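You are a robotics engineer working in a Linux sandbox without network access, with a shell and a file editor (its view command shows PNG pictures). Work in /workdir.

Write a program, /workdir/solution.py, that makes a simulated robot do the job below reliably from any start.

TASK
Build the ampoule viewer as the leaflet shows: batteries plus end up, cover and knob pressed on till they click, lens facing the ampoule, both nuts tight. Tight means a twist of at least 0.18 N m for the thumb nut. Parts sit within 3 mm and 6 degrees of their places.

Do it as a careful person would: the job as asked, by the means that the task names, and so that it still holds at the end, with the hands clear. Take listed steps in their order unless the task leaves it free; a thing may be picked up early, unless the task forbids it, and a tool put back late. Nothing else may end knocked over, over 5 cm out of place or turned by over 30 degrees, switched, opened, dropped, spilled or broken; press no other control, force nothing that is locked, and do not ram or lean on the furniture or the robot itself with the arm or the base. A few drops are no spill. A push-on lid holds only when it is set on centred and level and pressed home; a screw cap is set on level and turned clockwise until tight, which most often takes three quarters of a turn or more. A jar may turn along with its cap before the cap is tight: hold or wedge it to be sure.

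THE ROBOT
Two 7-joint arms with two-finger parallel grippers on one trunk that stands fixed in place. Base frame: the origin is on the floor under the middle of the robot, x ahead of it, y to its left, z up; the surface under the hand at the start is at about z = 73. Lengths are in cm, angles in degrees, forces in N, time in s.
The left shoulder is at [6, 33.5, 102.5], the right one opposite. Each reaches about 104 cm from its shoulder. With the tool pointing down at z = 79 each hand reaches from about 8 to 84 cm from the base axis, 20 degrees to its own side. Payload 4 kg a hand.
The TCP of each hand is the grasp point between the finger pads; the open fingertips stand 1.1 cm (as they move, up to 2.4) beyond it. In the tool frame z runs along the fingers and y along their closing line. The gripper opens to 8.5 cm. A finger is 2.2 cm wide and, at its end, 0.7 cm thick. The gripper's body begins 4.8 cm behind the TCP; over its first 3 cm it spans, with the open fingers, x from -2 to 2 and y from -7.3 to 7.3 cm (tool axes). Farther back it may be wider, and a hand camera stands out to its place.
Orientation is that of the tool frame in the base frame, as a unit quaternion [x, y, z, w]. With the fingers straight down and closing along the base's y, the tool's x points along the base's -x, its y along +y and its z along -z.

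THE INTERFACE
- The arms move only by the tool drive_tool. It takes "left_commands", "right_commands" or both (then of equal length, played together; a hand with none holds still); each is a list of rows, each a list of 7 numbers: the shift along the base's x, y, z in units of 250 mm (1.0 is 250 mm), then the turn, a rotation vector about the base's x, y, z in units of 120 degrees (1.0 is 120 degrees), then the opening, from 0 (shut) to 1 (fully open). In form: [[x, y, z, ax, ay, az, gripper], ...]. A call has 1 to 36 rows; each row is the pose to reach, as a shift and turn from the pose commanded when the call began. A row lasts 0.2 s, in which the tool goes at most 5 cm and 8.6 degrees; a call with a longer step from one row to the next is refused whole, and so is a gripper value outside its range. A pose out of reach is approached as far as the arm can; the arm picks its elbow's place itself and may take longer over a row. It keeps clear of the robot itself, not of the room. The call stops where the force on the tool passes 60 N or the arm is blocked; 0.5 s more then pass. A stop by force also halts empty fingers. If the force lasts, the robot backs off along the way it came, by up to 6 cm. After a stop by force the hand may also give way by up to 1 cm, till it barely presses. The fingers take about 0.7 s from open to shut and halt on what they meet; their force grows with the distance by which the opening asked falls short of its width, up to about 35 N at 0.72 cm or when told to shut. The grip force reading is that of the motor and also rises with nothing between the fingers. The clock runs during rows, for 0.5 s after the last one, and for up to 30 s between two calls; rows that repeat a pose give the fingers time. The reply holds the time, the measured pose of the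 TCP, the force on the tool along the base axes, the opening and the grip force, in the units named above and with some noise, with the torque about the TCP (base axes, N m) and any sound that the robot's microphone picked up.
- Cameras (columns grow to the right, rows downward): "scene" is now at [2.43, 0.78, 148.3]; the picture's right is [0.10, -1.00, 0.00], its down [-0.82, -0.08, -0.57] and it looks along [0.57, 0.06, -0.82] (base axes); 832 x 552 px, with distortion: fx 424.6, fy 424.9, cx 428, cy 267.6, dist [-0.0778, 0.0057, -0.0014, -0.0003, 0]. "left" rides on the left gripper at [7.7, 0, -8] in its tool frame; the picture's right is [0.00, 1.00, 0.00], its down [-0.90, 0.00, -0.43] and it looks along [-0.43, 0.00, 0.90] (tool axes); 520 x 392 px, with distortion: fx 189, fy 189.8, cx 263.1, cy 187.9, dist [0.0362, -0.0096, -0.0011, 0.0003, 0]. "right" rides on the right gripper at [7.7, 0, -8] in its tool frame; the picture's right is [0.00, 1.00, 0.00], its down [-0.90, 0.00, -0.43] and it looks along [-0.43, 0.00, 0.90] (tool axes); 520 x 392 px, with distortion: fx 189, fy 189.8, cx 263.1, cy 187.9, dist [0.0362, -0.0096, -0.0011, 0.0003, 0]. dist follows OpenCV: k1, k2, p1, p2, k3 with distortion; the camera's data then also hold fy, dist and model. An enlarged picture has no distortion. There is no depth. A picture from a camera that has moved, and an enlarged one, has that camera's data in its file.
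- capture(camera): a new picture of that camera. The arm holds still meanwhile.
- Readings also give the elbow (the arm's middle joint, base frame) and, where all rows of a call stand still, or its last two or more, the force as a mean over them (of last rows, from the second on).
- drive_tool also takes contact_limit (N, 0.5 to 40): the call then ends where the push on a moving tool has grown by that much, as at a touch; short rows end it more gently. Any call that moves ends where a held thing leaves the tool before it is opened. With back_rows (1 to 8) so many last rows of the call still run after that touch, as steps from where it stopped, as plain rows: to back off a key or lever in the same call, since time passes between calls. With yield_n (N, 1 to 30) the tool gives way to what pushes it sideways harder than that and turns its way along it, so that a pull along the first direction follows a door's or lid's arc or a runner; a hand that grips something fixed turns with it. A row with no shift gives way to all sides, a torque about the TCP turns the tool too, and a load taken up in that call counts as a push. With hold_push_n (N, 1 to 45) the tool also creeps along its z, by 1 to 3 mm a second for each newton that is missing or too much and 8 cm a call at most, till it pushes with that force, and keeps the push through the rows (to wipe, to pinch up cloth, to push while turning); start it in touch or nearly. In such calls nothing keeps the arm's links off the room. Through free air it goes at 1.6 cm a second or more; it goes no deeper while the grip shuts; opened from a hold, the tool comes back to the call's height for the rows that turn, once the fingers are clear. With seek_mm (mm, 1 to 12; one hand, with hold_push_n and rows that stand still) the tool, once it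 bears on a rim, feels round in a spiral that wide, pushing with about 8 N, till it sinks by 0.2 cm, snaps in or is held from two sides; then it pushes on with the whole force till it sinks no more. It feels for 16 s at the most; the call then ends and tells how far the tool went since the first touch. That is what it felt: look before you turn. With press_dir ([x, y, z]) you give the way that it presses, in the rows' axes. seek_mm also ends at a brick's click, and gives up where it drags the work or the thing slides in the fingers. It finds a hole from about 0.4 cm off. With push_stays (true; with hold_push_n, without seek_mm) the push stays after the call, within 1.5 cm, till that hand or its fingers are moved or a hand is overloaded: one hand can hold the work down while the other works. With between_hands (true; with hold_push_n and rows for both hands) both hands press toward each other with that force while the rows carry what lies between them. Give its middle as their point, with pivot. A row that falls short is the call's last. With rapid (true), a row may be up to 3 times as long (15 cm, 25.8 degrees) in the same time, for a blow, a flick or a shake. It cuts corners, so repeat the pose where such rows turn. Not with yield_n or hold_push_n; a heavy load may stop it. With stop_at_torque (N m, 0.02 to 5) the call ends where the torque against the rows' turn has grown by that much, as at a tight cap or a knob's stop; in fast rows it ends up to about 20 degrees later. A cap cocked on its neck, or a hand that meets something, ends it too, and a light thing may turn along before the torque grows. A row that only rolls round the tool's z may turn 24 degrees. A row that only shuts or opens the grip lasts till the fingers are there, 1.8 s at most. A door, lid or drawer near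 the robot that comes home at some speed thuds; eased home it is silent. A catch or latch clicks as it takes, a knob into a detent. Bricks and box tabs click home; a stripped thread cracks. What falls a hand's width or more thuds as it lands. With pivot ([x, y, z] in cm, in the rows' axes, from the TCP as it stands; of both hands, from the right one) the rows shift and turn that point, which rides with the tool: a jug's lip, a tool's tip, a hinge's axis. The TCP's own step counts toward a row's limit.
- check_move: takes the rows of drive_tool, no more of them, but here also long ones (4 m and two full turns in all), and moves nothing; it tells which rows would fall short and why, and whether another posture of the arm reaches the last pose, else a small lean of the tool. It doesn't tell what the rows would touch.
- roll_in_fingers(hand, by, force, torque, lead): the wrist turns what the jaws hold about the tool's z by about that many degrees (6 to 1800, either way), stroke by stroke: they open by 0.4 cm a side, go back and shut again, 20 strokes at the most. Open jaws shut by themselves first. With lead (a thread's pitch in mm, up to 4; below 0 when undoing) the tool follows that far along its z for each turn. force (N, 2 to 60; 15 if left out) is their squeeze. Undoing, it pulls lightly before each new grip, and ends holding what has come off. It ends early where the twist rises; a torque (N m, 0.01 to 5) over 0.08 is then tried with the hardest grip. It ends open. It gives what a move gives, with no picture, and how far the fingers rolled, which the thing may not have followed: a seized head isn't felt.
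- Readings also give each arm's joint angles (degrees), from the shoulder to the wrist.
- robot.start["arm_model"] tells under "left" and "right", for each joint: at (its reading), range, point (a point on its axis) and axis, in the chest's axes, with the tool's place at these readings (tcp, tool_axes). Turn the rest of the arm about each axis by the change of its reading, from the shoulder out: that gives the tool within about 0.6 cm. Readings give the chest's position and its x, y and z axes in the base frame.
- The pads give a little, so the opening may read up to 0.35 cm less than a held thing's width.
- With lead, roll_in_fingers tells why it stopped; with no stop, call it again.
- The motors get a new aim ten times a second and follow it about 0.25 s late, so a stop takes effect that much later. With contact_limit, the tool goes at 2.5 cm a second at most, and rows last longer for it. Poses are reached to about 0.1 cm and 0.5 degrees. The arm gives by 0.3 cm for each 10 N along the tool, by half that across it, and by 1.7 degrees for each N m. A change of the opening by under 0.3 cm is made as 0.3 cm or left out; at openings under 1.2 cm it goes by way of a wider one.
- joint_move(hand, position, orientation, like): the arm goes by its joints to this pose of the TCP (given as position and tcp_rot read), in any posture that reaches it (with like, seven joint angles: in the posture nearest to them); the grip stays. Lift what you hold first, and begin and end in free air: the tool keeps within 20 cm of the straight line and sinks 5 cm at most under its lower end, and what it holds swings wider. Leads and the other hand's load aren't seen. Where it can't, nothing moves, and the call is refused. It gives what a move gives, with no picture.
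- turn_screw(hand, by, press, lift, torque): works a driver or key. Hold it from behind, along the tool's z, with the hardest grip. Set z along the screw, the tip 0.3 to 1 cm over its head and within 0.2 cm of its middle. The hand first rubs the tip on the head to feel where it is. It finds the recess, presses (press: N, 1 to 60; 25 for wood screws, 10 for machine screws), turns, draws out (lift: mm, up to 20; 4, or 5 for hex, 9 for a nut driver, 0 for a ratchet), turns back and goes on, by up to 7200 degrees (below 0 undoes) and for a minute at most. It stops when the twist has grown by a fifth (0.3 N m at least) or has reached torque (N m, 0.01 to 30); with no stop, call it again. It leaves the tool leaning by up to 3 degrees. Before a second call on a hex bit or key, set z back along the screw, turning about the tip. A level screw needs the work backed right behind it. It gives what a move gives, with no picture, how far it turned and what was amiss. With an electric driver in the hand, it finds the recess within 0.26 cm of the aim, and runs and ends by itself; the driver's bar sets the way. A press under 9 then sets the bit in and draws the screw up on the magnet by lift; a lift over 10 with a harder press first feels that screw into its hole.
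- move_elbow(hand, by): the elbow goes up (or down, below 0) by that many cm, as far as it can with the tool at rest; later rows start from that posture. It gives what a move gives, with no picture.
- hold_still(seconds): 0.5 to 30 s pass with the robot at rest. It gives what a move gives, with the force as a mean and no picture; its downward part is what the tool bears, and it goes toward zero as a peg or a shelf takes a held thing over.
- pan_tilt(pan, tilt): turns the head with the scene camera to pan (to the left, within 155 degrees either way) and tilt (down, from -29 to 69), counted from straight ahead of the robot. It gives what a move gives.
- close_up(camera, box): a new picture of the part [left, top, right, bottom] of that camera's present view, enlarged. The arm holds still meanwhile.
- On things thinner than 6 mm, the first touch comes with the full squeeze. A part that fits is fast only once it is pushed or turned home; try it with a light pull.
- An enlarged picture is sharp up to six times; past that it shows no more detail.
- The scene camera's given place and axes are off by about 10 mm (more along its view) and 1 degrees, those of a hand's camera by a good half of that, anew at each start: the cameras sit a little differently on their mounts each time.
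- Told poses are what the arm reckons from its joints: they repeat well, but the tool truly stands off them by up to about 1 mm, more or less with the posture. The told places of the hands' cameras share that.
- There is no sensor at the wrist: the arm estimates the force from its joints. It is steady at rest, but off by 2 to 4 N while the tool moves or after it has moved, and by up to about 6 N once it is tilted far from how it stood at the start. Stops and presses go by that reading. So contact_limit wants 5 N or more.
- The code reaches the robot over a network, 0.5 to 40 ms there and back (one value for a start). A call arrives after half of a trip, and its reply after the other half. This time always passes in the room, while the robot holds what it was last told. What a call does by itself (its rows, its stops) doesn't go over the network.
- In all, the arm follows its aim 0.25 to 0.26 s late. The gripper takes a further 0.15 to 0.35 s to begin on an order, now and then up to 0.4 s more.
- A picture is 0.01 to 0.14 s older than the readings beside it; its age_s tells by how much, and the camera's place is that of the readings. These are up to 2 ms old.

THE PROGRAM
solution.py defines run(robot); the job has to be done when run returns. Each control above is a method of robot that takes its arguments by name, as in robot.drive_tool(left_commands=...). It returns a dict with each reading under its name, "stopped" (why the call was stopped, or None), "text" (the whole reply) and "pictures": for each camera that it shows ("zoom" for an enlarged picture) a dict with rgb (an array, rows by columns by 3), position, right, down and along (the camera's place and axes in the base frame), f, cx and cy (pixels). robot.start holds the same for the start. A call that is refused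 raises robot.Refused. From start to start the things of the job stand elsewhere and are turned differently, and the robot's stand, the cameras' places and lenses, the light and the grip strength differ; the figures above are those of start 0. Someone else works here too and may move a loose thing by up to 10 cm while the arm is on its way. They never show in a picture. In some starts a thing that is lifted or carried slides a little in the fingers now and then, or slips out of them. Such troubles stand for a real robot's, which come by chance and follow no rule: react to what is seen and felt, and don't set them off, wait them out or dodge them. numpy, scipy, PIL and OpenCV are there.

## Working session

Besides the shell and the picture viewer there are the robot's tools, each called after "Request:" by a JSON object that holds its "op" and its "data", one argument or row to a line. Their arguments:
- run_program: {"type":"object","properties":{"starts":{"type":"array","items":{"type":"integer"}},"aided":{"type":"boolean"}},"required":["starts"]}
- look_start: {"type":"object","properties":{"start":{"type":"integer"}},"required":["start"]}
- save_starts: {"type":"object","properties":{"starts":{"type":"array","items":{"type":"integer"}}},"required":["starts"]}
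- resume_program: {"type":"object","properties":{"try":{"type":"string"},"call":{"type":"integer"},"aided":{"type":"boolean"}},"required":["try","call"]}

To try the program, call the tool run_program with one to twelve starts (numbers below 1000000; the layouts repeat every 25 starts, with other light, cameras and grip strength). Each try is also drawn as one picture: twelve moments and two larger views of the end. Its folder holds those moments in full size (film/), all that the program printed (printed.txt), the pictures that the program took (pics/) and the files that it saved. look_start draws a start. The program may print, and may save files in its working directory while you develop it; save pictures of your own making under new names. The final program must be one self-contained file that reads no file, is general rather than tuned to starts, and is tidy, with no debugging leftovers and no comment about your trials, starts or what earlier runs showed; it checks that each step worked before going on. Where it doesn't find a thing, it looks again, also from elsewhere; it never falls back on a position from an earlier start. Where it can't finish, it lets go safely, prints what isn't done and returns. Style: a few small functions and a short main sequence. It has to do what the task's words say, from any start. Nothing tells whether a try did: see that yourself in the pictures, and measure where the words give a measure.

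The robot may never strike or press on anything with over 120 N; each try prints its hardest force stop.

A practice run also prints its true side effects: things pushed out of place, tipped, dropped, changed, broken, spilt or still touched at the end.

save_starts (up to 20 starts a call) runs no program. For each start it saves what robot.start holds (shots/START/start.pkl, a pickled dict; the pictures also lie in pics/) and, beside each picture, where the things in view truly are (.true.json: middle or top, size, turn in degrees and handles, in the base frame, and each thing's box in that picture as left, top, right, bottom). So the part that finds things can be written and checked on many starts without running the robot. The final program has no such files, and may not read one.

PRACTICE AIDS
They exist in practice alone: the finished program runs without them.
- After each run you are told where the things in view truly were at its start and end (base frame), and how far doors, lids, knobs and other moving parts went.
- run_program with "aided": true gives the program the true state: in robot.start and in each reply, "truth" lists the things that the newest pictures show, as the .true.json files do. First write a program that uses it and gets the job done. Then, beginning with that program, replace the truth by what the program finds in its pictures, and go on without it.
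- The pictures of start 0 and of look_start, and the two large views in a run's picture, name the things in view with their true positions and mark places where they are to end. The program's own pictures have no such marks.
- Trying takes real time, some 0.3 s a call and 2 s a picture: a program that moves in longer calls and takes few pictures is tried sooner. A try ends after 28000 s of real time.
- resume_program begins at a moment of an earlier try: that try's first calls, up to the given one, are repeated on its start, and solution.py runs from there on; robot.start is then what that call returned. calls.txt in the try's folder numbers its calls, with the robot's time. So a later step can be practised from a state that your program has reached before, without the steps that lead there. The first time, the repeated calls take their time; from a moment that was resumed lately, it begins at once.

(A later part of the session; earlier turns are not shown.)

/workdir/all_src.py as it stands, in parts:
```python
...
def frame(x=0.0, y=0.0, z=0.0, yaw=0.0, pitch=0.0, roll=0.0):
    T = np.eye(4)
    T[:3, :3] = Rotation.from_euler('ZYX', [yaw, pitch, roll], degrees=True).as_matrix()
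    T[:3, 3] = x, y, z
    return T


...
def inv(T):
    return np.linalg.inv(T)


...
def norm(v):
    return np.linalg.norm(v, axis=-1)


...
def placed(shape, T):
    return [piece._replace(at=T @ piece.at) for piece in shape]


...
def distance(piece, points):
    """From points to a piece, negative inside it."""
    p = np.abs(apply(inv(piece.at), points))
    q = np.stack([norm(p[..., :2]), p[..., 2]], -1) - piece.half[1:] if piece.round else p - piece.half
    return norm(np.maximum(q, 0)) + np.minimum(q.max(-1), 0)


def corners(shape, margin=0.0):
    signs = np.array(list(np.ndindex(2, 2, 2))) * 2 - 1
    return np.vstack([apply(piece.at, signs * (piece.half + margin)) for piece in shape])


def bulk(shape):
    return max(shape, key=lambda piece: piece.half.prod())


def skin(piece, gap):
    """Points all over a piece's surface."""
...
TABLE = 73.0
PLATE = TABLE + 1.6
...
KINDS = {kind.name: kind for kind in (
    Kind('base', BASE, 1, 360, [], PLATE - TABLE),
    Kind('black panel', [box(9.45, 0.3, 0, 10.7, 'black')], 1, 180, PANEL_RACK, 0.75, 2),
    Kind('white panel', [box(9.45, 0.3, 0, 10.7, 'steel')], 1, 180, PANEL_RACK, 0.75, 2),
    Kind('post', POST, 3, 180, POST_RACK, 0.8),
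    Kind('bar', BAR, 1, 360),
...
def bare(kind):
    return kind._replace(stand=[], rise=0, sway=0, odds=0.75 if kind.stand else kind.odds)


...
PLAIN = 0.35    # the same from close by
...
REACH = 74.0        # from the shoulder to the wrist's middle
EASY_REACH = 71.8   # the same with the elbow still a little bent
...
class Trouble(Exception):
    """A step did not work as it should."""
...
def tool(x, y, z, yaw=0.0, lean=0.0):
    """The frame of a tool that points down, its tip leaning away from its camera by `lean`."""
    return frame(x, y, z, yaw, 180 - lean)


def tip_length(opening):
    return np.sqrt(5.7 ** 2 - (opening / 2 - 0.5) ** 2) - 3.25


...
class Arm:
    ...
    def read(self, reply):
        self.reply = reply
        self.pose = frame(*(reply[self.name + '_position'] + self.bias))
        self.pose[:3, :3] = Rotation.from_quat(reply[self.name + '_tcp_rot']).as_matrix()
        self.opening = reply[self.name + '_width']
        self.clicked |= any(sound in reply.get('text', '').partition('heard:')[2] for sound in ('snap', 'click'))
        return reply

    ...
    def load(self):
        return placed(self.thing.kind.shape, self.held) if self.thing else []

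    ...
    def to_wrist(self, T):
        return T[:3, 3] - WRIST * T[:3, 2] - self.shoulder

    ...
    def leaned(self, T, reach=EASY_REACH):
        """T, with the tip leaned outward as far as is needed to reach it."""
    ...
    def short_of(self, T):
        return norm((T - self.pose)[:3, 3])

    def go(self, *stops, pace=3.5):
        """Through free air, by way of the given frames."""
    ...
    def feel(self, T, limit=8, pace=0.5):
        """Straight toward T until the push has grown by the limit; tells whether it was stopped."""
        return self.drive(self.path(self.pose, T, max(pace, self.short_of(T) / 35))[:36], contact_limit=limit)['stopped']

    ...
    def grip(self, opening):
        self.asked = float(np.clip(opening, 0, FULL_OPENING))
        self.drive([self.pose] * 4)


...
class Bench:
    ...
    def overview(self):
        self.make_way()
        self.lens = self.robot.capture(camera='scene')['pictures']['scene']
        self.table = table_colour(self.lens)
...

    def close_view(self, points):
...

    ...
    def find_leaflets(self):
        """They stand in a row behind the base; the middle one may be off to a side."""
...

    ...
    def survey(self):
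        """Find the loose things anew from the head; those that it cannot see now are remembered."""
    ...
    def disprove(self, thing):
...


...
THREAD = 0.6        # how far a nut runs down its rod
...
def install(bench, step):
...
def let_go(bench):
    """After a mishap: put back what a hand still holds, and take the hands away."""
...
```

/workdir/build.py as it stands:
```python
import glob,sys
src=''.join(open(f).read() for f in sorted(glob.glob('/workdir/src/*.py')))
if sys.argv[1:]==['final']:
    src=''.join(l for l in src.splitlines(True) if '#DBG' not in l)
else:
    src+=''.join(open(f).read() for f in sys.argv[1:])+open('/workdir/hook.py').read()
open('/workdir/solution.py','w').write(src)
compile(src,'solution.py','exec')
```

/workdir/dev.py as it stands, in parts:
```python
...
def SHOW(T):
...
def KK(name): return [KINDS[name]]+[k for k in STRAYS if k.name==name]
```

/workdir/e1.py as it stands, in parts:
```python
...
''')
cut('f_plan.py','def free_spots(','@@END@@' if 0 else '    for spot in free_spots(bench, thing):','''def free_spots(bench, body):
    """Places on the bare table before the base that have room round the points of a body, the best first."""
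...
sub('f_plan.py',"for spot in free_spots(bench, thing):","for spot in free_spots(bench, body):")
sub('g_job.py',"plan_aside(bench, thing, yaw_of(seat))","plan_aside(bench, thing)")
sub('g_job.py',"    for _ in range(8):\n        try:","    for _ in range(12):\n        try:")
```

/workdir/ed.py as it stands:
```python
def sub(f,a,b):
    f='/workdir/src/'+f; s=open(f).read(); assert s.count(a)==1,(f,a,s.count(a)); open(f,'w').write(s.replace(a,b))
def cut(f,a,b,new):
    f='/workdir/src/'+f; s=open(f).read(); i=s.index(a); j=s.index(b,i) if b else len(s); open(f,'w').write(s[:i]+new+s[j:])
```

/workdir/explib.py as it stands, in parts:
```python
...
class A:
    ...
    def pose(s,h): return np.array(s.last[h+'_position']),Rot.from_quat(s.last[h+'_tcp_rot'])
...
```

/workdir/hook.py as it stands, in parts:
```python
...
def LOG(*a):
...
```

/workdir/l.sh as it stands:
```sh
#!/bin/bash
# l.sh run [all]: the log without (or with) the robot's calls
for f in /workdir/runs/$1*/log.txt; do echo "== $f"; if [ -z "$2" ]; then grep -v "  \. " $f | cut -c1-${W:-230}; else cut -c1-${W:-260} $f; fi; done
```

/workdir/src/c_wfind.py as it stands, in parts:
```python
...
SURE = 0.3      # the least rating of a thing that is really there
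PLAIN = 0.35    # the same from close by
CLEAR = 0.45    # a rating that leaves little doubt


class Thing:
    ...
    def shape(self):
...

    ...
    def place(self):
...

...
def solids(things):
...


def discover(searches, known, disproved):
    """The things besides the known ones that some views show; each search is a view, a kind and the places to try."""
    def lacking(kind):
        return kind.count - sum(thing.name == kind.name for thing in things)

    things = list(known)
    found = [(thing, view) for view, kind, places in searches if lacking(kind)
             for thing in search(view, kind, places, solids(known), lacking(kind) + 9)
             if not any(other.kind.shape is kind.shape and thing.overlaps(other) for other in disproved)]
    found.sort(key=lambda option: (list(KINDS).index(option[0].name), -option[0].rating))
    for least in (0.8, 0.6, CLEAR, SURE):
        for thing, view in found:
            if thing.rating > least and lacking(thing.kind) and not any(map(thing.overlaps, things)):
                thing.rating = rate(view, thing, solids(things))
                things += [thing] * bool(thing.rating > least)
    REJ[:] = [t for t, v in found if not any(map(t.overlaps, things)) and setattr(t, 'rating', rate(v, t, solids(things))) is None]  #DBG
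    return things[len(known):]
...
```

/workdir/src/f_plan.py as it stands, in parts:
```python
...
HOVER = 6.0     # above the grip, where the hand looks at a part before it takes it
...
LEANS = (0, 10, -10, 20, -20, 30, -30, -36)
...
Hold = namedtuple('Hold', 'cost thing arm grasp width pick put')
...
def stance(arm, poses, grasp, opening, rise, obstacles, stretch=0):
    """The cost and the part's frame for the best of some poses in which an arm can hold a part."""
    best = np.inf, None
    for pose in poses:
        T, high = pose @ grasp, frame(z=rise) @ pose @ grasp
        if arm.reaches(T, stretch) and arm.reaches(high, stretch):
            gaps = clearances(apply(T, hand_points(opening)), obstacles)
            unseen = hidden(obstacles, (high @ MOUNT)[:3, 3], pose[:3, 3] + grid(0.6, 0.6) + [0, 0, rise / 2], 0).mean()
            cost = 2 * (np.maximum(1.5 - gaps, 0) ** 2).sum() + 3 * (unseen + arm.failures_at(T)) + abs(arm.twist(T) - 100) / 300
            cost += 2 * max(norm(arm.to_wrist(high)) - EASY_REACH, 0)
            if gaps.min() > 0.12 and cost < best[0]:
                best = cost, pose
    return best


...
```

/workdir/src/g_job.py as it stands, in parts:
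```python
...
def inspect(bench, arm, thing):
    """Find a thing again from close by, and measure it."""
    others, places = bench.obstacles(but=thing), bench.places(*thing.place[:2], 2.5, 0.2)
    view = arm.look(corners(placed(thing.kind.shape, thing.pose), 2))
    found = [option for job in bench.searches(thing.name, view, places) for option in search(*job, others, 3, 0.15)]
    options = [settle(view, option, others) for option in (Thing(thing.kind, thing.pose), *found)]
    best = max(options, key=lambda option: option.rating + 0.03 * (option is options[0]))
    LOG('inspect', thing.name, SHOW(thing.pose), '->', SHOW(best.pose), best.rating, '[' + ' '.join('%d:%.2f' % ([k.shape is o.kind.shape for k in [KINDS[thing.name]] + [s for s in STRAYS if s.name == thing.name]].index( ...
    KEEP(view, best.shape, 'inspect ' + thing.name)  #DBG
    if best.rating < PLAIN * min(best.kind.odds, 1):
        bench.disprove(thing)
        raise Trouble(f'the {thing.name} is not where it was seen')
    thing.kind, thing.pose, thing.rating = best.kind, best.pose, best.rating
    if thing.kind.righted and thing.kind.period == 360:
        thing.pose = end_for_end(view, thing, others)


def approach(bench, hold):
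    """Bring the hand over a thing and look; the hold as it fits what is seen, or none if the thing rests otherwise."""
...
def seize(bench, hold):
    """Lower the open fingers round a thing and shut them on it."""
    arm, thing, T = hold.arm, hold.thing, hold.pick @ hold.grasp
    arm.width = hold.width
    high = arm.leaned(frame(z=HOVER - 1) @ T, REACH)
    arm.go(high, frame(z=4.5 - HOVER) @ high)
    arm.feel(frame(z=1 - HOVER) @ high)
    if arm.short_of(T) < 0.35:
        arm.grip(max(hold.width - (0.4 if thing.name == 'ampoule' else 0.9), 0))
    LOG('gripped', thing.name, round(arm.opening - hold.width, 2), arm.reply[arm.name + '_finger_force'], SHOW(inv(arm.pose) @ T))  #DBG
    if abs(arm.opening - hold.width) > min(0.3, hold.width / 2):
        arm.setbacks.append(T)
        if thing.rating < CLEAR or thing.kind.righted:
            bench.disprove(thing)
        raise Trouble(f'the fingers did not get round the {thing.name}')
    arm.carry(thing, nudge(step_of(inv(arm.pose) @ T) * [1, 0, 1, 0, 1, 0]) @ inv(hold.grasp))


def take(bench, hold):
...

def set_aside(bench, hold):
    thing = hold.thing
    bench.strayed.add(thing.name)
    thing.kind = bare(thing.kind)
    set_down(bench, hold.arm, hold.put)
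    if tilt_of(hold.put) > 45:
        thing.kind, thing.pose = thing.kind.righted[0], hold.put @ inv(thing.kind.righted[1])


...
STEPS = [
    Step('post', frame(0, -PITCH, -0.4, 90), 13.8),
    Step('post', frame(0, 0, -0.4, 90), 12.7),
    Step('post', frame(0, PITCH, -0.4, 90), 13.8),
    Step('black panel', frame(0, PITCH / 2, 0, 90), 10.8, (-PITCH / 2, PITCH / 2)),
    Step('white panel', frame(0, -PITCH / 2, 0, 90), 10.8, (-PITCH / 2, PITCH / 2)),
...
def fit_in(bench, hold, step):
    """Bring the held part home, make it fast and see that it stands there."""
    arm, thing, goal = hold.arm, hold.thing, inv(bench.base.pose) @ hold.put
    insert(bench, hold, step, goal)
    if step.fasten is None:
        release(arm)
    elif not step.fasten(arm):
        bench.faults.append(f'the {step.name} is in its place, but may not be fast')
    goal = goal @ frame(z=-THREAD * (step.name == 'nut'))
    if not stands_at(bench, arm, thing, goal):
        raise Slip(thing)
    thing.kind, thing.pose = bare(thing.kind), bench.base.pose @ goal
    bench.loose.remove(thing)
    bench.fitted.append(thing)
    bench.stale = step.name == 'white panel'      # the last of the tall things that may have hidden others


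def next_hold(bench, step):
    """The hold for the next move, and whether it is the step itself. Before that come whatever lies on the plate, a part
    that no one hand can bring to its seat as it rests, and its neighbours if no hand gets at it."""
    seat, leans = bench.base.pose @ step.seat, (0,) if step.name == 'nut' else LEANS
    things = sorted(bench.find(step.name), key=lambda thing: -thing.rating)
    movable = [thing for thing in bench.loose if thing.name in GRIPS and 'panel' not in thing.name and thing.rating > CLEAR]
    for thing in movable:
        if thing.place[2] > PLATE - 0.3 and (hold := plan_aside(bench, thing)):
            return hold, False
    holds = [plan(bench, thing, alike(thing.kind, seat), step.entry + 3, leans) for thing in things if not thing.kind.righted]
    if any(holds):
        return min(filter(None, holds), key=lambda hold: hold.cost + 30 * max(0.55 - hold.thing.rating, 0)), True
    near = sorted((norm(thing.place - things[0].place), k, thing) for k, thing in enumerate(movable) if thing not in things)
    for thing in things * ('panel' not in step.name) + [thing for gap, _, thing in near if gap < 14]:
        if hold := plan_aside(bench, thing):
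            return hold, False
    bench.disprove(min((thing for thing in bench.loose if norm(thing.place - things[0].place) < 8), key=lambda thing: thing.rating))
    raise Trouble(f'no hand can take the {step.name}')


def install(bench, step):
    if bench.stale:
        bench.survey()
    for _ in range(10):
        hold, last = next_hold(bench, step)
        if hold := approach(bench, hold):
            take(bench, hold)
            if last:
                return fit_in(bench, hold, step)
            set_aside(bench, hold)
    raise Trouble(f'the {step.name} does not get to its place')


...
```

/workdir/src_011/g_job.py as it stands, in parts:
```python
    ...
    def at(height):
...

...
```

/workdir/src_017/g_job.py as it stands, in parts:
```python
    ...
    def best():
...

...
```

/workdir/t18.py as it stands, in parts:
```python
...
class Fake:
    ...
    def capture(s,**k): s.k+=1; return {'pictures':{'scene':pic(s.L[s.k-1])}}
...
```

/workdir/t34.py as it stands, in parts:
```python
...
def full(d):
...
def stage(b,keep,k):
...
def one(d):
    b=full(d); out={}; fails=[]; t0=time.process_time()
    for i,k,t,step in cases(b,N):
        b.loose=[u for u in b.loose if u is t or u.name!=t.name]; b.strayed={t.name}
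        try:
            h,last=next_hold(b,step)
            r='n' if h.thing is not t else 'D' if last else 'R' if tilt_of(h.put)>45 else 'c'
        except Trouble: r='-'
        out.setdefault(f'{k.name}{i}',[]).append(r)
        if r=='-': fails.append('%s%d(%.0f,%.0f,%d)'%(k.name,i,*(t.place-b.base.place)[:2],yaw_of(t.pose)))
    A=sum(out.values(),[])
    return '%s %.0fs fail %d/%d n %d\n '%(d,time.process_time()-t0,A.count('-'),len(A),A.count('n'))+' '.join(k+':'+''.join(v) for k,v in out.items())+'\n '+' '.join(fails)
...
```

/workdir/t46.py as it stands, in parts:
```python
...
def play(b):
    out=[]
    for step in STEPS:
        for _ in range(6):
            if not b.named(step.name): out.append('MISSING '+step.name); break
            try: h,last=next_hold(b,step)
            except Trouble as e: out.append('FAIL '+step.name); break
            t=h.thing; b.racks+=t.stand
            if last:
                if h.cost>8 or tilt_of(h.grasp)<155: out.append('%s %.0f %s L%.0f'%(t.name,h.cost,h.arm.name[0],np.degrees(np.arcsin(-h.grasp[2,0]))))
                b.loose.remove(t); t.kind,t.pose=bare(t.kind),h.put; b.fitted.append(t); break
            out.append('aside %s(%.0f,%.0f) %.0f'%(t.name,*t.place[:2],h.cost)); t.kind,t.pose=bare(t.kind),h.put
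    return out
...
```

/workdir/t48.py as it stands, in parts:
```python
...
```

View /workdir/m1.png

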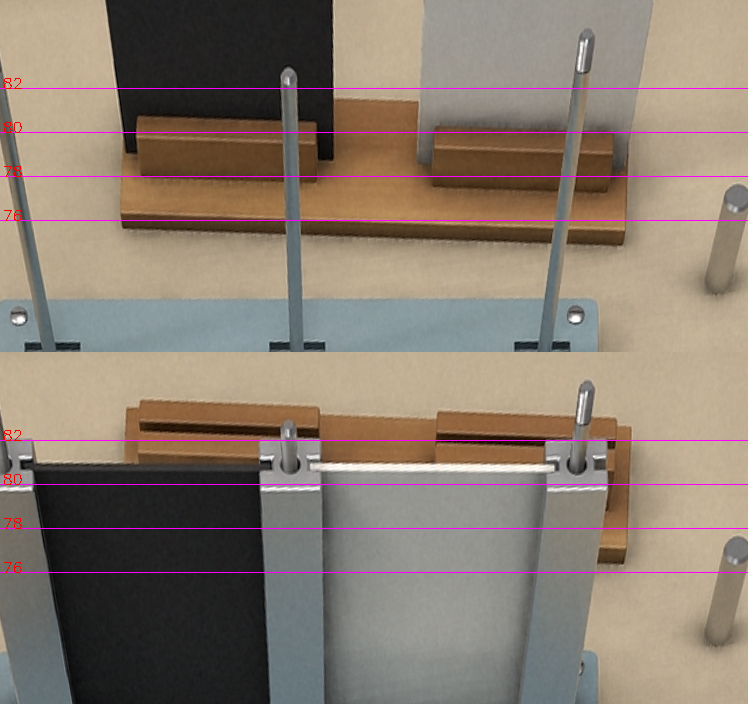

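```bash
cd /workdir; export OMP_NUM_THREADS=1; python3 - <<'E'
from ed import *
sub('f_plan.py',"cost += 2 * max(norm(arm.to_wrist(high)) - EASY_REACH, 0)","cost += 0.8 * max(norm(arm.to_wrist(high)) - EASY_REACH, 0) ** 2")
sub('g_job.py',"""    high = arm.leaned(frame(z=HOVER - 1) @ T, REACH)
    arm.go(high, frame(z=4.5 - HOVER) @ high)
    arm.feel(frame(z=1 - HOVER) @ high)
""","""    near = arm.leaned(frame(z=3.5) @ T, REACH)
    arm.go(arm.leaned(frame(z=1.5) @ near, REACH), near)
    arm.feel(frame(z=-3.5) @ near)
""")
sub('g_job.py',"""    if best.rating < PLAIN * min(best.kind.odds, 1):
""","""    known = thing.rating > 0.6 and not best.kind.righted
    if best.rating < (0.65 if known else 1) * PLAIN * min(best.kind.odds, 1):
""")
sub('g_job.py',"""best.kind, best.pose, best.rating
""","""best.kind, best.pose, max(best.rating, known * thing.rating)
""")
E
python3 build.py; time N=3 python3 t34.py 030_start49 030_start44; python3 t48.py 18 24; cat t35.py | head -30
```

```text
Still running in the background as job /tmp/bash_jobs.1000/d2153477c587 (pid 11555).
```

```bash
cd /tmp/bash_jobs.1000/d2153477c587; cat stdout stderr
```

```text
030_start49 569s fail 11/78 n 4
 post0:DDD ampoule1:DDD post2:-cR post3:nR- stalk4:ccc ampoule5:ccc lens6:-c- lens7:--- cover8:RcR battery9:ccR battery10:-cR cup11:ccc cup12:-Rc nut13:-cc nut14:RRR knob15:cRc knob16:Rnc cover17:ccc cover18:ccn battery19:Dcc cup20:DDD nut21:cDD knob22:DDD cover23:nDD stalk24:DcD lens25:-DD
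 post2(-3,0,-88) post3(13,-14,173) lens6(13,11,-75) lens6(-9,-4,-21) lens7(-13,20,-87) lens7(-3,19,102) lens7(5,-2,75) battery10(2,4,12) cup12(3,8,58) nut13(-3,-3,-152) lens25(2,-6,77)
030_start44 455s fail 10/78 n 7
 post0:DDD ampoule1:DDD post2:cc- post3:nc- stalk4:ccc ampoule5:cnn lens6:c-n lens7:n-- cover8:ccn battery9:ccc battery10:RRR cup11:Rcc cup12:cR- nut13:-cc nut14:cRc knob15:c-- knob16:RRc cover17:-cR cover18:ccc battery19:ccD cup20:DDD nut21:DDc knob22:DDD cover23:DDn stalk24:DDD lens25:DcD
 post2(-3,0,-88) post3(9,15,169) lens6(14,-10,92) lens7(13,11,-75) lens7(-3,-11,47) cup12(2,4,12) nut13(-5,7,56) knob15(1,5,11) knob15(3,8,58) cover17(-3,-3,-152)
18 [68.8  2.5] black panel 18 l L-30; white panel 9 r L-30; battery 9 l L20; cover 7 r L-36
24 [68.8 -2.5] white panel 10 l L-36
import glob,re,os
for f in sorted(glob.glob('runs/*/log.txt')):
    L=open(f).read().split('\n'); g=None; inj=False; first=None; n=0; slid=0
    for i,l in enumerate(L):
        m=re.search(r' t (\d+\.\d) \[([^\]]*)\]',l)
        if m: t=float(m.group(1)); pos=m.group(2)
        if 'gripped' in l: g=(l.split()[2],t,pos); inj=False; n+=1
        if 'INJECT' in l: inj=True
        if 'left the tool' in l and not inj and g: print(f.split('/')[1],g[0],'after %.1f s'%(t-g[1]),'from',g[2],'at',pos,'cl' if 'contact_limit' in l else '',re.findall(r'heard: \w+',l),'carry',n)

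real	10m18.155s
user	18m21.114s
sys	0m1.110s
```

```bash
cd /workdir; python3 t35.py | cut -c1-150 | sed 's/_start/:/'; ls -d runs/*/log.txt | wc -l
```

```text
013:4 battery after 1.3 s from 56.43, 20.89, 78.87 at 56.49, 20.91, 81.96  [] carry 7
016:27 post after 1.5 s from 36.03, 38.12, 84.76 at 36.11, 38.08, 87.77  [] carry 1
016:27 post after 1.6 s from 36.15, 38.13, 84.85 at 36.18, 38.13, 87.86  [] carry 2
016:27 post after 1.5 s from 41.35, 28.19, 84.78 at 41.31, 28.22, 87.78  [] carry 4
016:30 nut after 8.6 s from 72.24, -22.65, 75.81 at 37.02, 2.49, 77.86  [] carry 15
017:26 cover after 4.1 s from 33.32, 0.82, 75.84 at 45.12, 8.26, 93.79  ['heard: thud'] carry 9
017:26 nut after 3.1 s from 77.0, -25.27, 75.95 at 77.06, -25.29, 91.56  [] carry 16
017:28 post after 5.2 s from 57.08, 17.4, 85.0 at 61.99, -10.09, 102.31  ['heard: thud'] carry 2
017:28 post after 15.6 s from 53.83, 28.05, 85.26 at 63.31, -13.52, 94.79 cl ['heard: thud'] carry 3
017:33 white after 14.0 s from 65.52, 0.06, 84.27 at 58.77, 2.03, 91.37 cl [] carry 5
017:33 cover after 3.2 s from 38.29, -14.34, 75.85 at 38.23, -14.34, 93.22  ['heard: thud'] carry 10
017:34 battery after 1.5 s from 44.53, 48.98, 78.87 at 44.53, 48.96, 81.84  [] carry 6
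019:59 stalk after 1.5 s from 46.19, -0.35, 77.47 at 46.17, -0.33, 80.51  [] carry 10
021:76 nut after 3.9 s from 64.68, -13.16, 75.86 at 64.68, -13.18, 93.01  ['heard: thud'] carry 18
021:78 post after 2.7 s from 57.1, 17.36, 85.07 at 57.06, 17.46, 93.73  [] carry 2
021:78 nut after 1.5 s from 41.69, -2.47, 75.77 at 41.73, -2.44, 78.75  [] carry 23
022:102 battery after 3.4 s from 26.99, 16.21, 75.46 at 27.02, 16.18, 85.64  [] carry 3
023:103 nut after 1.9 s from 43.81, -2.44, 75.83 at 43.8, -2.44, 78.88  [] carry 17
023:103 nut after 3.2 s from 43.87, -4.38, 75.56 at 43.74, -4.32, 88.58  ['heard: thud'] carry 43
023:104 nut after 61.0 s from 38.78, -4.35, 75.61 at 37.23, 5.54, 75.26  [] carry 35
023:104 nut after 5.3 s from 36.81, 7.45, 75.37 at 36.07, 2.85, 93.83  ['heard: thud'] carry 38
024:12 stalk after 1.6 s from 77.01, -7.77, 77.75 at 77.02, -7.74, 80.76  [] carry 10
025:38 post after 6.1 s from 50.62, 12.53, 84.79 at 53.92, -5.44, 102.01  ['heard: thud'] carry 2
025:38 white after 3.0 s from 69.44, -17.02, 84.32 at 69.41, -17.03, 93.93  [] carry 7
025:38 nut after 4.3 s from 74.99, -10.44, 76.0 at 73.72, -10.48, 94.01  ['heard: thud'] carry 19
025:38 nut after 12.7 s from 75.1, -10.38, 76.05 at 38.72, -7.18, 78.75  [] carry 20
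025:38 nut after 6.1 s from 39.0, -14.0, 75.58 at 37.94, -11.85, 93.93  ['heard: thud'] carry 41
030:43 nut after 5.7 s from 45.54, -4.71, 75.73 at 57.11, 7.15, 93.64  ['heard: thud'] carry 15
030:49 nut after 4.0 s from 51.1, -18.76, 75.74 at 51.12, -18.84, 93.71  ['heard: thud'] carry 16
81
```

```bash
cd /workdir; export OMP_NUM_THREADS=1; python3 - <<'E'
from ed import *
sub('c_wfind.py',"CLEAR = 0.45    # a rating that leaves little doubt\n","CLEAR = 0.45    # a rating that leaves little doubt\nCERTAIN = 0.6   # and one that leaves none\n")
sub('c_wfind.py',"for least in (0.8, 0.6, CLEAR, SURE):","for least in (0.8, CERTAIN, CLEAR, SURE):")
sub('g_job.py',"known = thing.rating > 0.6 and","known = thing.rating > CERTAIN and")
open('src/f_plan.py','a').write('''

def plan_drag(bench, thing):
    """For a part that is hemmed in: the shut fingertips on top of it, and a pose with more room to draw it to."""
    obstacles = [p for p in bench.obstacles(but=thing) + bench.leaflets if corners([p])[:, 2].max() > thing.place[2] + 0.3]
    body = np.vstack([skin(piece, 0.5) for piece in solids([thing])])
    ways = np.array([4.5 * frame(yaw=turn)[:3, 0] for turn in range(0, 360, 15)])
    rooms = np.array([np.min([distance(p, body + share * ways[:, None]).min(1) for p in obstacles], 0) for share in (0, 0.25, 0.5, 1)])
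    merit = np.where(rooms.min(0) > np.minimum(rooms[0], 0) - 0.3, rooms[-1], 0)
    tops = [frame(*bulk(thing.shape).at[:2, 3], body[:, 2].max(), turn) for turn in range(0, 360, 15)]
    for way in ways[np.argsort(-merit)][:min((merit > 0).sum(), 5)]:
        swept, holds = [p for share in (0, 0.5, 1) for p in placed(obstacles, frame(*-share * way))], []
        for lean in LEANS:
            touch = tool(0, 0, 0, 0, lean) @ frame(-1.1 * np.sign(lean), 0, -tip_length(0))
            for arm in bench.arms:
                cost, top = stance(arm, tops, touch, 0, HOVER, swept)
                if top is not None:
                    holds.append(Hold(cost, thing, arm, inv(thing.pose) @ top @ touch, 0, thing.pose, frame(*way) @ thing.pose))
        if holds:
            return min(holds, key=lambda hold: hold.cost)
    return None
''')
sub('g_job.py','''def set_aside(bench, hold):
    thing = hold.thing
''','''def drag(bench, hold):
    """Set the shut fingertips on a part, draw it along and look where it has got to."""
    arm, T = hold.arm, hold.pick @ hold.grasp
    arm.grip(0)
    arm.go(frame(z=HOVER - 1) @ T, frame(z=1.2) @ T)
    if arm.feel(frame(z=-0.6) @ T, 5, 0.1) and arm.short_of(T) < 0.6:
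        arm.feel(frame(*(hold.put - hold.thing.pose)[:3, 3]) @ arm.pose, 15, 0.3)
    arm.go(frame(z=HOVER) @ arm.pose)
    bench.strayed.add(hold.thing.name)
    bench.survey()


def set_aside(bench, hold):
    thing = hold.thing
    take(bench, hold)
''')
sub('g_job.py','''    """Bring the held part home, make it fast and see that it stands there."""
    arm, thing, goal = hold.arm, hold.thing, inv(bench.base.pose) @ hold.put
''','''    """Bring a part home, make it fast and see that it stands there."""
    arm, thing, goal = hold.arm, hold.thing, inv(bench.base.pose) @ hold.put
    take(bench, hold)
''')
sub('g_job.py','''    """The hold for the next move, and whether it is the step itself. Before that come whatever lies on the plate, a part
    that no one hand can bring to its seat as it rests, and its neighbours if no hand gets at it."""''','''    """The next move and the hold for it. Before the step itself come whatever lies on the plate, a part that no one hand
    can bring to its seat as it rests, and its neighbours if no hand gets at it."""''')
s=open('src/g_job.py').read().replace("return hold, False","return set_aside, hold"); open('src/g_job.py','w').write(s)
sub('g_job.py',"return min(filter(None, holds), key=lambda hold: hold.cost + 30 * max(0.55 - hold.thing.rating, 0)), True","return fit_in, min(filter(None, holds), key=lambda hold: hold.cost + 30 * max(0.55 - hold.thing.rating, 0))")
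sub('g_job.py','''    bench.disprove(min((thing for''','''    if things[0].rating > CERTAIN and not things[0].stand and (hold := plan_drag(bench, things[0])):
        return drag, hold
    bench.disprove(min((thing for''')
cut('g_job.py',"        hold, last = next_hold(bench, step)","    raise Trouble(f'the {step.name} does not get","""        move, hold = next_hold(bench, step)
        if hold := approach(bench, hold):
            if move is fit_in:
                return fit_in(bench, hold, step)
            move(bench, hold)
""")
sub('g_job.py',"def next_hold(","def next_move(")
sub('g_job.py',"move, hold = next_hold(","move, hold = next_move(")
E
sed -i 's/h,last=next_hold(b,step)/mv,h=next_move(b,step); last=mv is fit_in/' t46.py t34.py; sed -i "s/r='n' if h.thing is not t/r='G' if mv is drag else 'n' if h.thing is not t/" t34.py
python3 build.py; grep "calib\|scene fix\|leaflet" runs/030_start49/log.txt; sed -n '425,432p' runs/030_start49/calls.txt | cut -c1-150; cat > t57.py <<'E'
from t34 import *
b=full('030_start49'); keep=list(b.loose)
C=[('nut',1,67.4-68.8,-17.5+2.5,74),('post',2,-3,0,-88),('post',3,13,-14,173),('lens',1,13,11,-75),('lens',1,-9,-4,-21),('battery',2,2,4,12),('cup',2,3,8,58),('nut',1,-3,-3,-152),('knob',1,1,5,11),('cover',2,-3,-3,-152)]
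for n,i,x,y,yaw in C:
    k=KK(n)[i]; stage(b,keep,max(j for j,s in enumerate(STEPS) if s.name==n)); x,y=b.base.place[:2]+[x,y]
    t=Thing(k,frame(x,y,PLATE if distance(b.base.shape[0],np.array([x,y,73.8]))<0 else TABLE,yaw)); b.loose=[u for u in b.loose if u.name!=n]+[t]
    t0=time.time(); h=plan_drag(b,t)
    print(n,i,'%.0fs'%(time.time()-t0),h and (round(h.cost,1),h.arm.name,SHOW(h.pick@h.grasp),(h.put-h.pick)[:2,3]))
E
python3 t57.py
```

```text
[12] calib left (0.02 0.19 1.18 | -0.3 -0.0 0.1) (68.75 -2.48 74.60 | -0.0 -0.0 0.0) [0.75, 0.77, 0.81, 0.8]
[21] calib right (0.27 0.04 1.13 | -0.5 -0.2 0.7) (68.83 -2.36 74.60 | 0.1 -0.0 0.0) [0.75, 0.72, 0.73, 0.85]
[21] scene fix (-0.10 -0.48 -0.61 | -0.7 -0.0 -0.1) 0.871
[21] leaflet (25.00 4.40 0.00 | 0.0 0.0 0.0)
425 1038.3 s close_up
426 1038.3 s close_up
427 1038.4 s close_up
428 1038.5 s close_up
429 1062.3 s capture
430 1063.2 s check_move
431 1063.7 s check_move
432 1067.9 s check_move
nut 1 4s (np.float64(1.1), 'right', '(67.57 -17.88 78.11 | 105.0 -36.0 -180.0)', array([-4.347, -1.165]))
post 2 5s (np.float64(6.6), 'right', '(65.29 -2.36 79.60 | -0.0 -36.0 180.0)', array([0. , 4.5]))
post 3 1s (np.float64(0.0), 'right', '(81.69 -16.88 77.59 | 75.0 -36.0 180.0)', array([ 0. , -4.5]))
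lens 1 2s (np.float64(0.0), 'left', '(81.69 9.16 77.76 | -75.0 -36.0 180.0)', array([3.897, 2.25 ]))
lens 1 7s (np.float64(0.0), 'right', '(59.83 -6.90 79.36 | 90.0 -36.0 180.0)', array([-4.347, -1.165]))
battery 2 13s None
cup 2 0s None
nut 1 30s None
knob 1 19s None
cover 2 4s (np.float64(1.3), 'right', '(65.29 -5.36 84.37 | -0.0 -36.0 180.0)', array([-2.25 , -3.897]))
```

```bash
cd /workdir; python3 - <<'E'
from ed import *
sub('f_plan.py',"""                    holds.append(Hold(cost, thing, arm, inv(thing.pose) @ top @ touch, 0, thing.pose, frame(*way) @ thing.pose))
""","""                    grasp = inv(thing.pose) @ top @ touch
                    holds.append(Hold(cost + abs(lean) / 8, thing, arm, grasp, 0, thing.pose, frame(*way) @ thing.pose))
""")
E
cat > x6.py <<'E'

def run(robot):
    robot.start=dict(robot.start); P=dict(robot.start['pictures'])
    for c in ('scene','left','right'): P[c]=robot.capture(camera=c)['pictures'][c]
    robot.start['pictures']=P
    b=Bench(robot); l,r=b.arms
    l.fix,l.base=frame(.02,.19,1.18,-.3,0,.1),frame(68.75,-2.48,74.6); r.fix,r.base=frame(.27,.04,1.13,-.5,-.2,.7),frame(68.83,-2.36,74.6,.1)
    b.base=Thing(KINDS['base'],r.base); b.fix=frame(-.1,-.48,-.61,-.7,0,-.1); b.overview(); b.find_leaflets()
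    b.fitted=[Thing(bare(KINDS[s.name]),b.base.pose@s.seat@frame(z=-THREAD*(s.name=='nut'))) for s in STEPS[:-1]]
    b.strayed={'nut'}
    for _ in range(3):
        try: install(b,STEPS[-1]); break
        except Trouble as e: LOG('TROUBLE',e); let_go(b)
    let_go(b); b.close_view(corners(b.base.shape,6))
E
python3 build.py x6.py
```

```text
(no output)
```

Request:
{"op": "resume_program", "data": {
  "try": "030_start49",
  "call": 429
}}

```text
start 49: the program ran to its end; ended at 1062 s after 3 calls; force stops 0; side effects: none; picture: runs/031_start49/film.png
truly, at the start (base frame, cm): grooved post middle [48.0, 24.1, 79.4], turned -73.0 degrees; grooved post middle [49.7, 18.8, 79.4], turned -73.0 degrees; grooved post middle [51.3, 13.4, 79.4], turned -73.0 degrees; black panel middle [76.2, 5.5, 79.1], turned -78.0 degrees; white panel middle [78.9, -7.4, 79.1], turned -78.0 degrees; lamp bar middle [75.6, 32.8, 73.8], turned -96.0 degrees; battery middle [66.1, 15.1, 75.5], turned 123.0 degrees; battery middle [64.3, 32.3, 75.5], turned -72.0 degrees; spinner cup middle [63.8, -39.3, 74.4], turned 120.0 degrees; lens stalk middle [51.3, 6.0, 75.0], turned 178.0 degrees; magnifying lens middle [53.7, -9.2, 76.3], turned -154.0 degrees; test ampoule middle [72.1, -31.9, 77.1], turned -69.0 degrees; thumb nut middle [51.2, -18.7, 73.7], turned -85.0 degrees; thumb nut middle [53.8, -38.2, 73.7], turned -143.0 degrees; battery cover middle [41.6, -17.5, 74.4], turned 101.0 degrees; dimmer knob middle [51.4, -1.2, 73.9], turned -32.0 degrees
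truly, at the end (base frame, cm): grooved post middle [68.8, -13.5, 79.8], turned -90.0 degrees; grooved post middle [68.8, -2.5, 79.8], turned -90.0 degrees; grooved post middle [68.8, 8.5, 79.8], turned -90.0 degrees; black panel middle [68.8, 3.0, 80.0], turned -90.0 degrees; white panel middle [68.8, -8.1, 79.9], turned -90.0 degrees; lamp bar middle [68.2, -2.6, 86.2], turned -90.0 degrees; spinner cup middle [63.6, -2.5, 76.0], turned -167.0 degrees; magnifying lens middle [59.0, -2.5, 80.7], turned -90.0 degrees; test ampoule middle [63.5, -2.5, 79.4], turned -53.0 degrees; thumb nut middle [67.3, -17.7, 74.3], turned -11.0 degrees; thumb nut middle [68.8, 8.5, 87.7], turned -118.0 degrees; battery cover middle [59.8, 6.3, 78.8], turned 90.0 degrees; dimmer knob middle [59.8, -12.0, 75.7], turned -34.0 degrees; white order box inner wall middle [46.2, 68.0, 73.1], turned to 0.0 degrees (shut 90.0, open 0.0); white order box wall top middle [48.5, 68.0, 73.1], turned to -0.0 degrees (shut 90.0, open 0.0); white order box front wall middle [50.9, 68.0, 73.1], turned to -0.0 degrees (shut 90.0, open 0.0)
truly, parts that move: white order box inner wall turns from 90 (shut) to 0 (open) degrees: 0 at the start, 0 to 0 on the way, 0 at the end; white order box wall top turns from 90 (shut) to 0 (open) degrees: -0 at the start, -0 to -0 on the way, -0 at the end; white order box front wall turns from 90 (shut) to 0 (open) degrees: -0 at the start, -0 to -0 on the way, -0 at the end
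```

```bash
cd /workdir; cat runs/031*/log.txt | tail -12 | cut -c1-200; tail -40 x4.py | head -5; ls x*.py
```

```text
    self.table = table_colour(self.lens)
                 ~~~~~~~~~~~~^^^^^^^^^^^
  File "solution.py", line 478, in table_colour
    colours = sample(view.rgb, pixels[view.inside(pixels)][None])[0]
              ~~~~~~^^^^^^^^^^^^^^^^^^^^^^^^^^^^^^^^^^^^^^^^^^^^^
  File "solution.py", line 351, in sample
    return cv2.remap(image, pixels[..., 0], pixels[..., 1], cv2.INTER_LINEAR, borderMode=cv2.BORDER_REPLICATE)
           ~~~~~~~~~^^^^^^^^^^^^^^^^^^^^^^^^^^^^^^^^^^^^^^^^^^^^^^^^^^^^^^^^^^^^^^^^^^^^^^^^^^^^^^^^^^^^^^^^^^
cv2.error: OpenCV(4.12.0) /io/opencv/modules/imgproc/src/imgwarp.cpp:1703: error: (-215:Assertion failed) !_map1.empty() in function 'remap'


[3] real time 3.573 cpu 1.488
        _state['drop'] = False
        h = _rng.uniform(7, 14) + 6 * (thing.name == 'post')
        T = frame(z=h) @ arm.pose
        arm.go(T)
        for _ in range(20):
x1.py
x2.py
x3.py
x4.py
x5.py
x6.py
x_collect.py
x_drop.py
```

```bash
cd /workdir; T=$(python3 -c "
import pickle
print([pickle.load(open(f'runs/030_start49/k{n}.pkl','rb'))['table'].round().tolist() for n in (367,349)])"); echo $T; python3 - <<E
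s=open('x6.py').read()
s=s.replace("    b=Bench(robot); l,r=b.arms\n","    global table_colour\n    tc=table_colour; table_colour=lambda p:None\n    b=Bench(robot); l,r=b.arms; table_colour=tc; l.table,r.table=np.array($T)\n")
open('x6.py','w').write(s)
E
python3 build.py x6.py
```

```text
[[173.0, 167.0, 144.0], [152.0, 146.0, 126.0]]
```

Request:
{"op": "resume_program", "data": {
  "try": "030_start49",
  "call": 429
}}

```text
start 49: the program ran to its end; ended at 1270 s after 134 calls; force stops 0; side effects: none; picture: runs/032_start49/film.png
truly, at the start (base frame, cm): grooved post middle [48.0, 24.1, 79.4], turned -73.0 degrees; grooved post middle [49.7, 18.8, 79.4], turned -73.0 degrees; grooved post middle [51.3, 13.4, 79.4], turned -73.0 degrees; black panel middle [76.2, 5.5, 79.1], turned -78.0 degrees; white panel middle [78.9, -7.4, 79.1], turned -78.0 degrees; lamp bar middle [75.6, 32.8, 73.8], turned -96.0 degrees; battery middle [66.1, 15.1, 75.5], turned 123.0 degrees; battery middle [64.3, 32.3, 75.5], turned -72.0 degrees; spinner cup middle [63.8, -39.3, 74.4], turned 120.0 degrees; lens stalk middle [51.3, 6.0, 75.0], turned 178.0 degrees; magnifying lens middle [53.7, -9.2, 76.3], turned -154.0 degrees; test ampoule middle [72.1, -31.9, 77.1], turned -69.0 degrees; thumb nut middle [51.2, -18.7, 73.7], turned -85.0 degrees; thumb nut middle [53.8, -38.2, 73.7], turned -143.0 degrees; battery cover middle [41.6, -17.5, 74.4], turned 101.0 degrees; dimmer knob middle [51.4, -1.2, 73.9], turned -32.0 degrees
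truly, at the end (base frame, cm): grooved post middle [68.8, -13.5, 79.8], turned -90.0 degrees; grooved post middle [68.8, -2.5, 79.8], turned -90.0 degrees; grooved post middle [68.8, 8.5, 79.8], turned -90.0 degrees; black panel middle [68.8, 3.0, 80.0], turned -90.0 degrees; white panel middle [68.8, -8.1, 79.9], turned -90.0 degrees; lamp bar middle [68.2, -2.5, 86.2], turned -90.0 degrees; spinner cup middle [63.6, -2.5, 76.0], turned -167.0 degrees; lens stalk middle [59.0, -2.5, 76.6], turned 134.0 degrees; magnifying lens middle [59.0, -2.5, 80.7], turned -90.0 degrees; test ampoule middle [63.5, -2.5, 79.4], turned -53.0 degrees; thumb nut middle [67.3, -17.7, 74.3], turned -11.0 degrees; thumb nut middle [68.8, 8.5, 87.7], turned -120.0 degrees; battery cover middle [59.8, 6.3, 78.8], turned 90.0 degrees; dimmer knob middle [59.8, -12.0, 75.7], turned -34.0 degrees; white order box inner wall middle [46.2, 68.0, 73.1], turned to 0.0 degrees (shut 90.0, open 0.0); white order box wall top middle [48.5, 68.0, 73.1], turned to -0.0 degrees (shut 90.0, open 0.0)
truly, parts that move: white order box inner wall turns from 90 (shut) to 0 (open) degrees: 0 at the start, 0 to 0 on the way, 0 at the end; white order box wall top turns from 90 (shut) to 0 (open) degrees: -0 at the start, -0 to -0 on the way, -0 at the end; white order box front wall turns from 90 (shut) to 0 (open) degrees: -0 at the start, -0 to -0 on the way, -0 at the end
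```

```bash
cd /workdir && W=200 ./l.sh 032 | tail -60; cat x6.py
```

```text
== /workdir/runs/032_start49/log.txt
[4] leaflet (25.00 4.40 0.00 | 0.0 0.0 0.0)
[11] survey vial 79.7,-46.5,73.0 0 r90; vial 73.4,-52.8,73.0 0 r87; vial 79.8,-52.7,73.0 0 r87; vial 67.0,-52.8,73.0 0 r85; vial 60.5,-46.7,73.0 0 r85; vial 66.9,-46.4,73.0 0 r85; vial 73.5,-46.6,73.0
[44] plan nut_ right cost 4.977 w 0 (67.46 -17.76 78.15 | 105.0 -30.0 -180.0) (63.12 -18.92 78.15 | 105.0 -30.0 -180.0)
[46] inspect nut (67.39 -17.51 73.00 | 75.7 0.0 -0.0) -> (67.79 -17.42 75.00 | -96.1 -0.0 -0.0) 0.377 [1:0.32 0:0.26 0:0.15 1:0.35 1:0.38 1:0.00 2:0.31 2:0.00 2:0.23]
[49] plan nut_ right cost 11.878 w 2.5 (67.56 -19.59 77.21 | 83.9 -65.0 -180.0) (48.15 -1.68 76.16 | 135.0 25.0 180.0)
[51] inspect nut (67.79 -17.42 75.00 | -96.1 -0.0 -0.0) -> (67.33 -17.47 73.01 | -102.6 -0.0 0.0) 0.572 [1:0.00 0:0.47 0:0.14 0:0.11 1:0.57 1:0.33 1:0.00 2:0.31 2:0.18]
[85] TROUBLE no hand can take the nut
[92] survey vial 79.7,-46.5,73.0 0 r89; vial 73.4,-52.8,73.0 0 r87; vial 66.9,-46.4,73.0 0 r85; vial 67.0,-52.8,73.0 0 r85; vial 79.8,-52.7,73.0 0 r84; vial 60.5,-46.7,73.0 0 r84; vial 73.5,-46.6,73.0
[125] TROUBLE no hand can take the nut
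[132] survey vial 79.7,-46.5,73.0 0 r90; vial 73.4,-52.8,73.0 0 r87; vial 79.8,-52.7,73.0 0 r86; vial 67.0,-52.8,73.0 0 r85; vial 66.9,-46.4,73.0 0 r85; vial 60.5,-46.7,73.0 0 r84; vial 73.5,-46.6,73.
[133] TROUBLE no hand can take the nut
[134] real time 462.598 cpu 183.811

def run(robot):
    robot.start=dict(robot.start); P=dict(robot.start['pictures'])
    for c in ('scene','left','right'): P[c]=robot.capture(camera=c)['pictures'][c]
    robot.start['pictures']=P
    global table_colour
    tc=table_colour; table_colour=lambda p:None
    b=Bench(robot); l,r=b.arms; table_colour=tc; l.table,r.table=np.array([[173.0, 167.0, 144.0], [152.0, 146.0, 126.0]])
    l.fix,l.base=frame(.02,.19,1.18,-.3,0,.1),frame(68.75,-2.48,74.6); r.fix,r.base=frame(.27,.04,1.13,-.5,-.2,.7),frame(68.83,-2.36,74.6,.1)
    b.base=Thing(KINDS['base'],r.base); b.fix=frame(-.1,-.48,-.61,-.7,0,-.1); b.overview(); b.find_leaflets()
    b.fitted=[Thing(bare(KINDS[s.name]),b.base.pose@s.seat@frame(z=-THREAD*(s.name=='nut'))) for s in STEPS[:-1]]
    b.strayed={'nut'}
    for _ in range(3):
        try: install(b,STEPS[-1]); break
        except Trouble as e: LOG('TROUBLE',e); let_go(b)
    let_go(b); b.close_view(corners(b.base.shape,6))
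```

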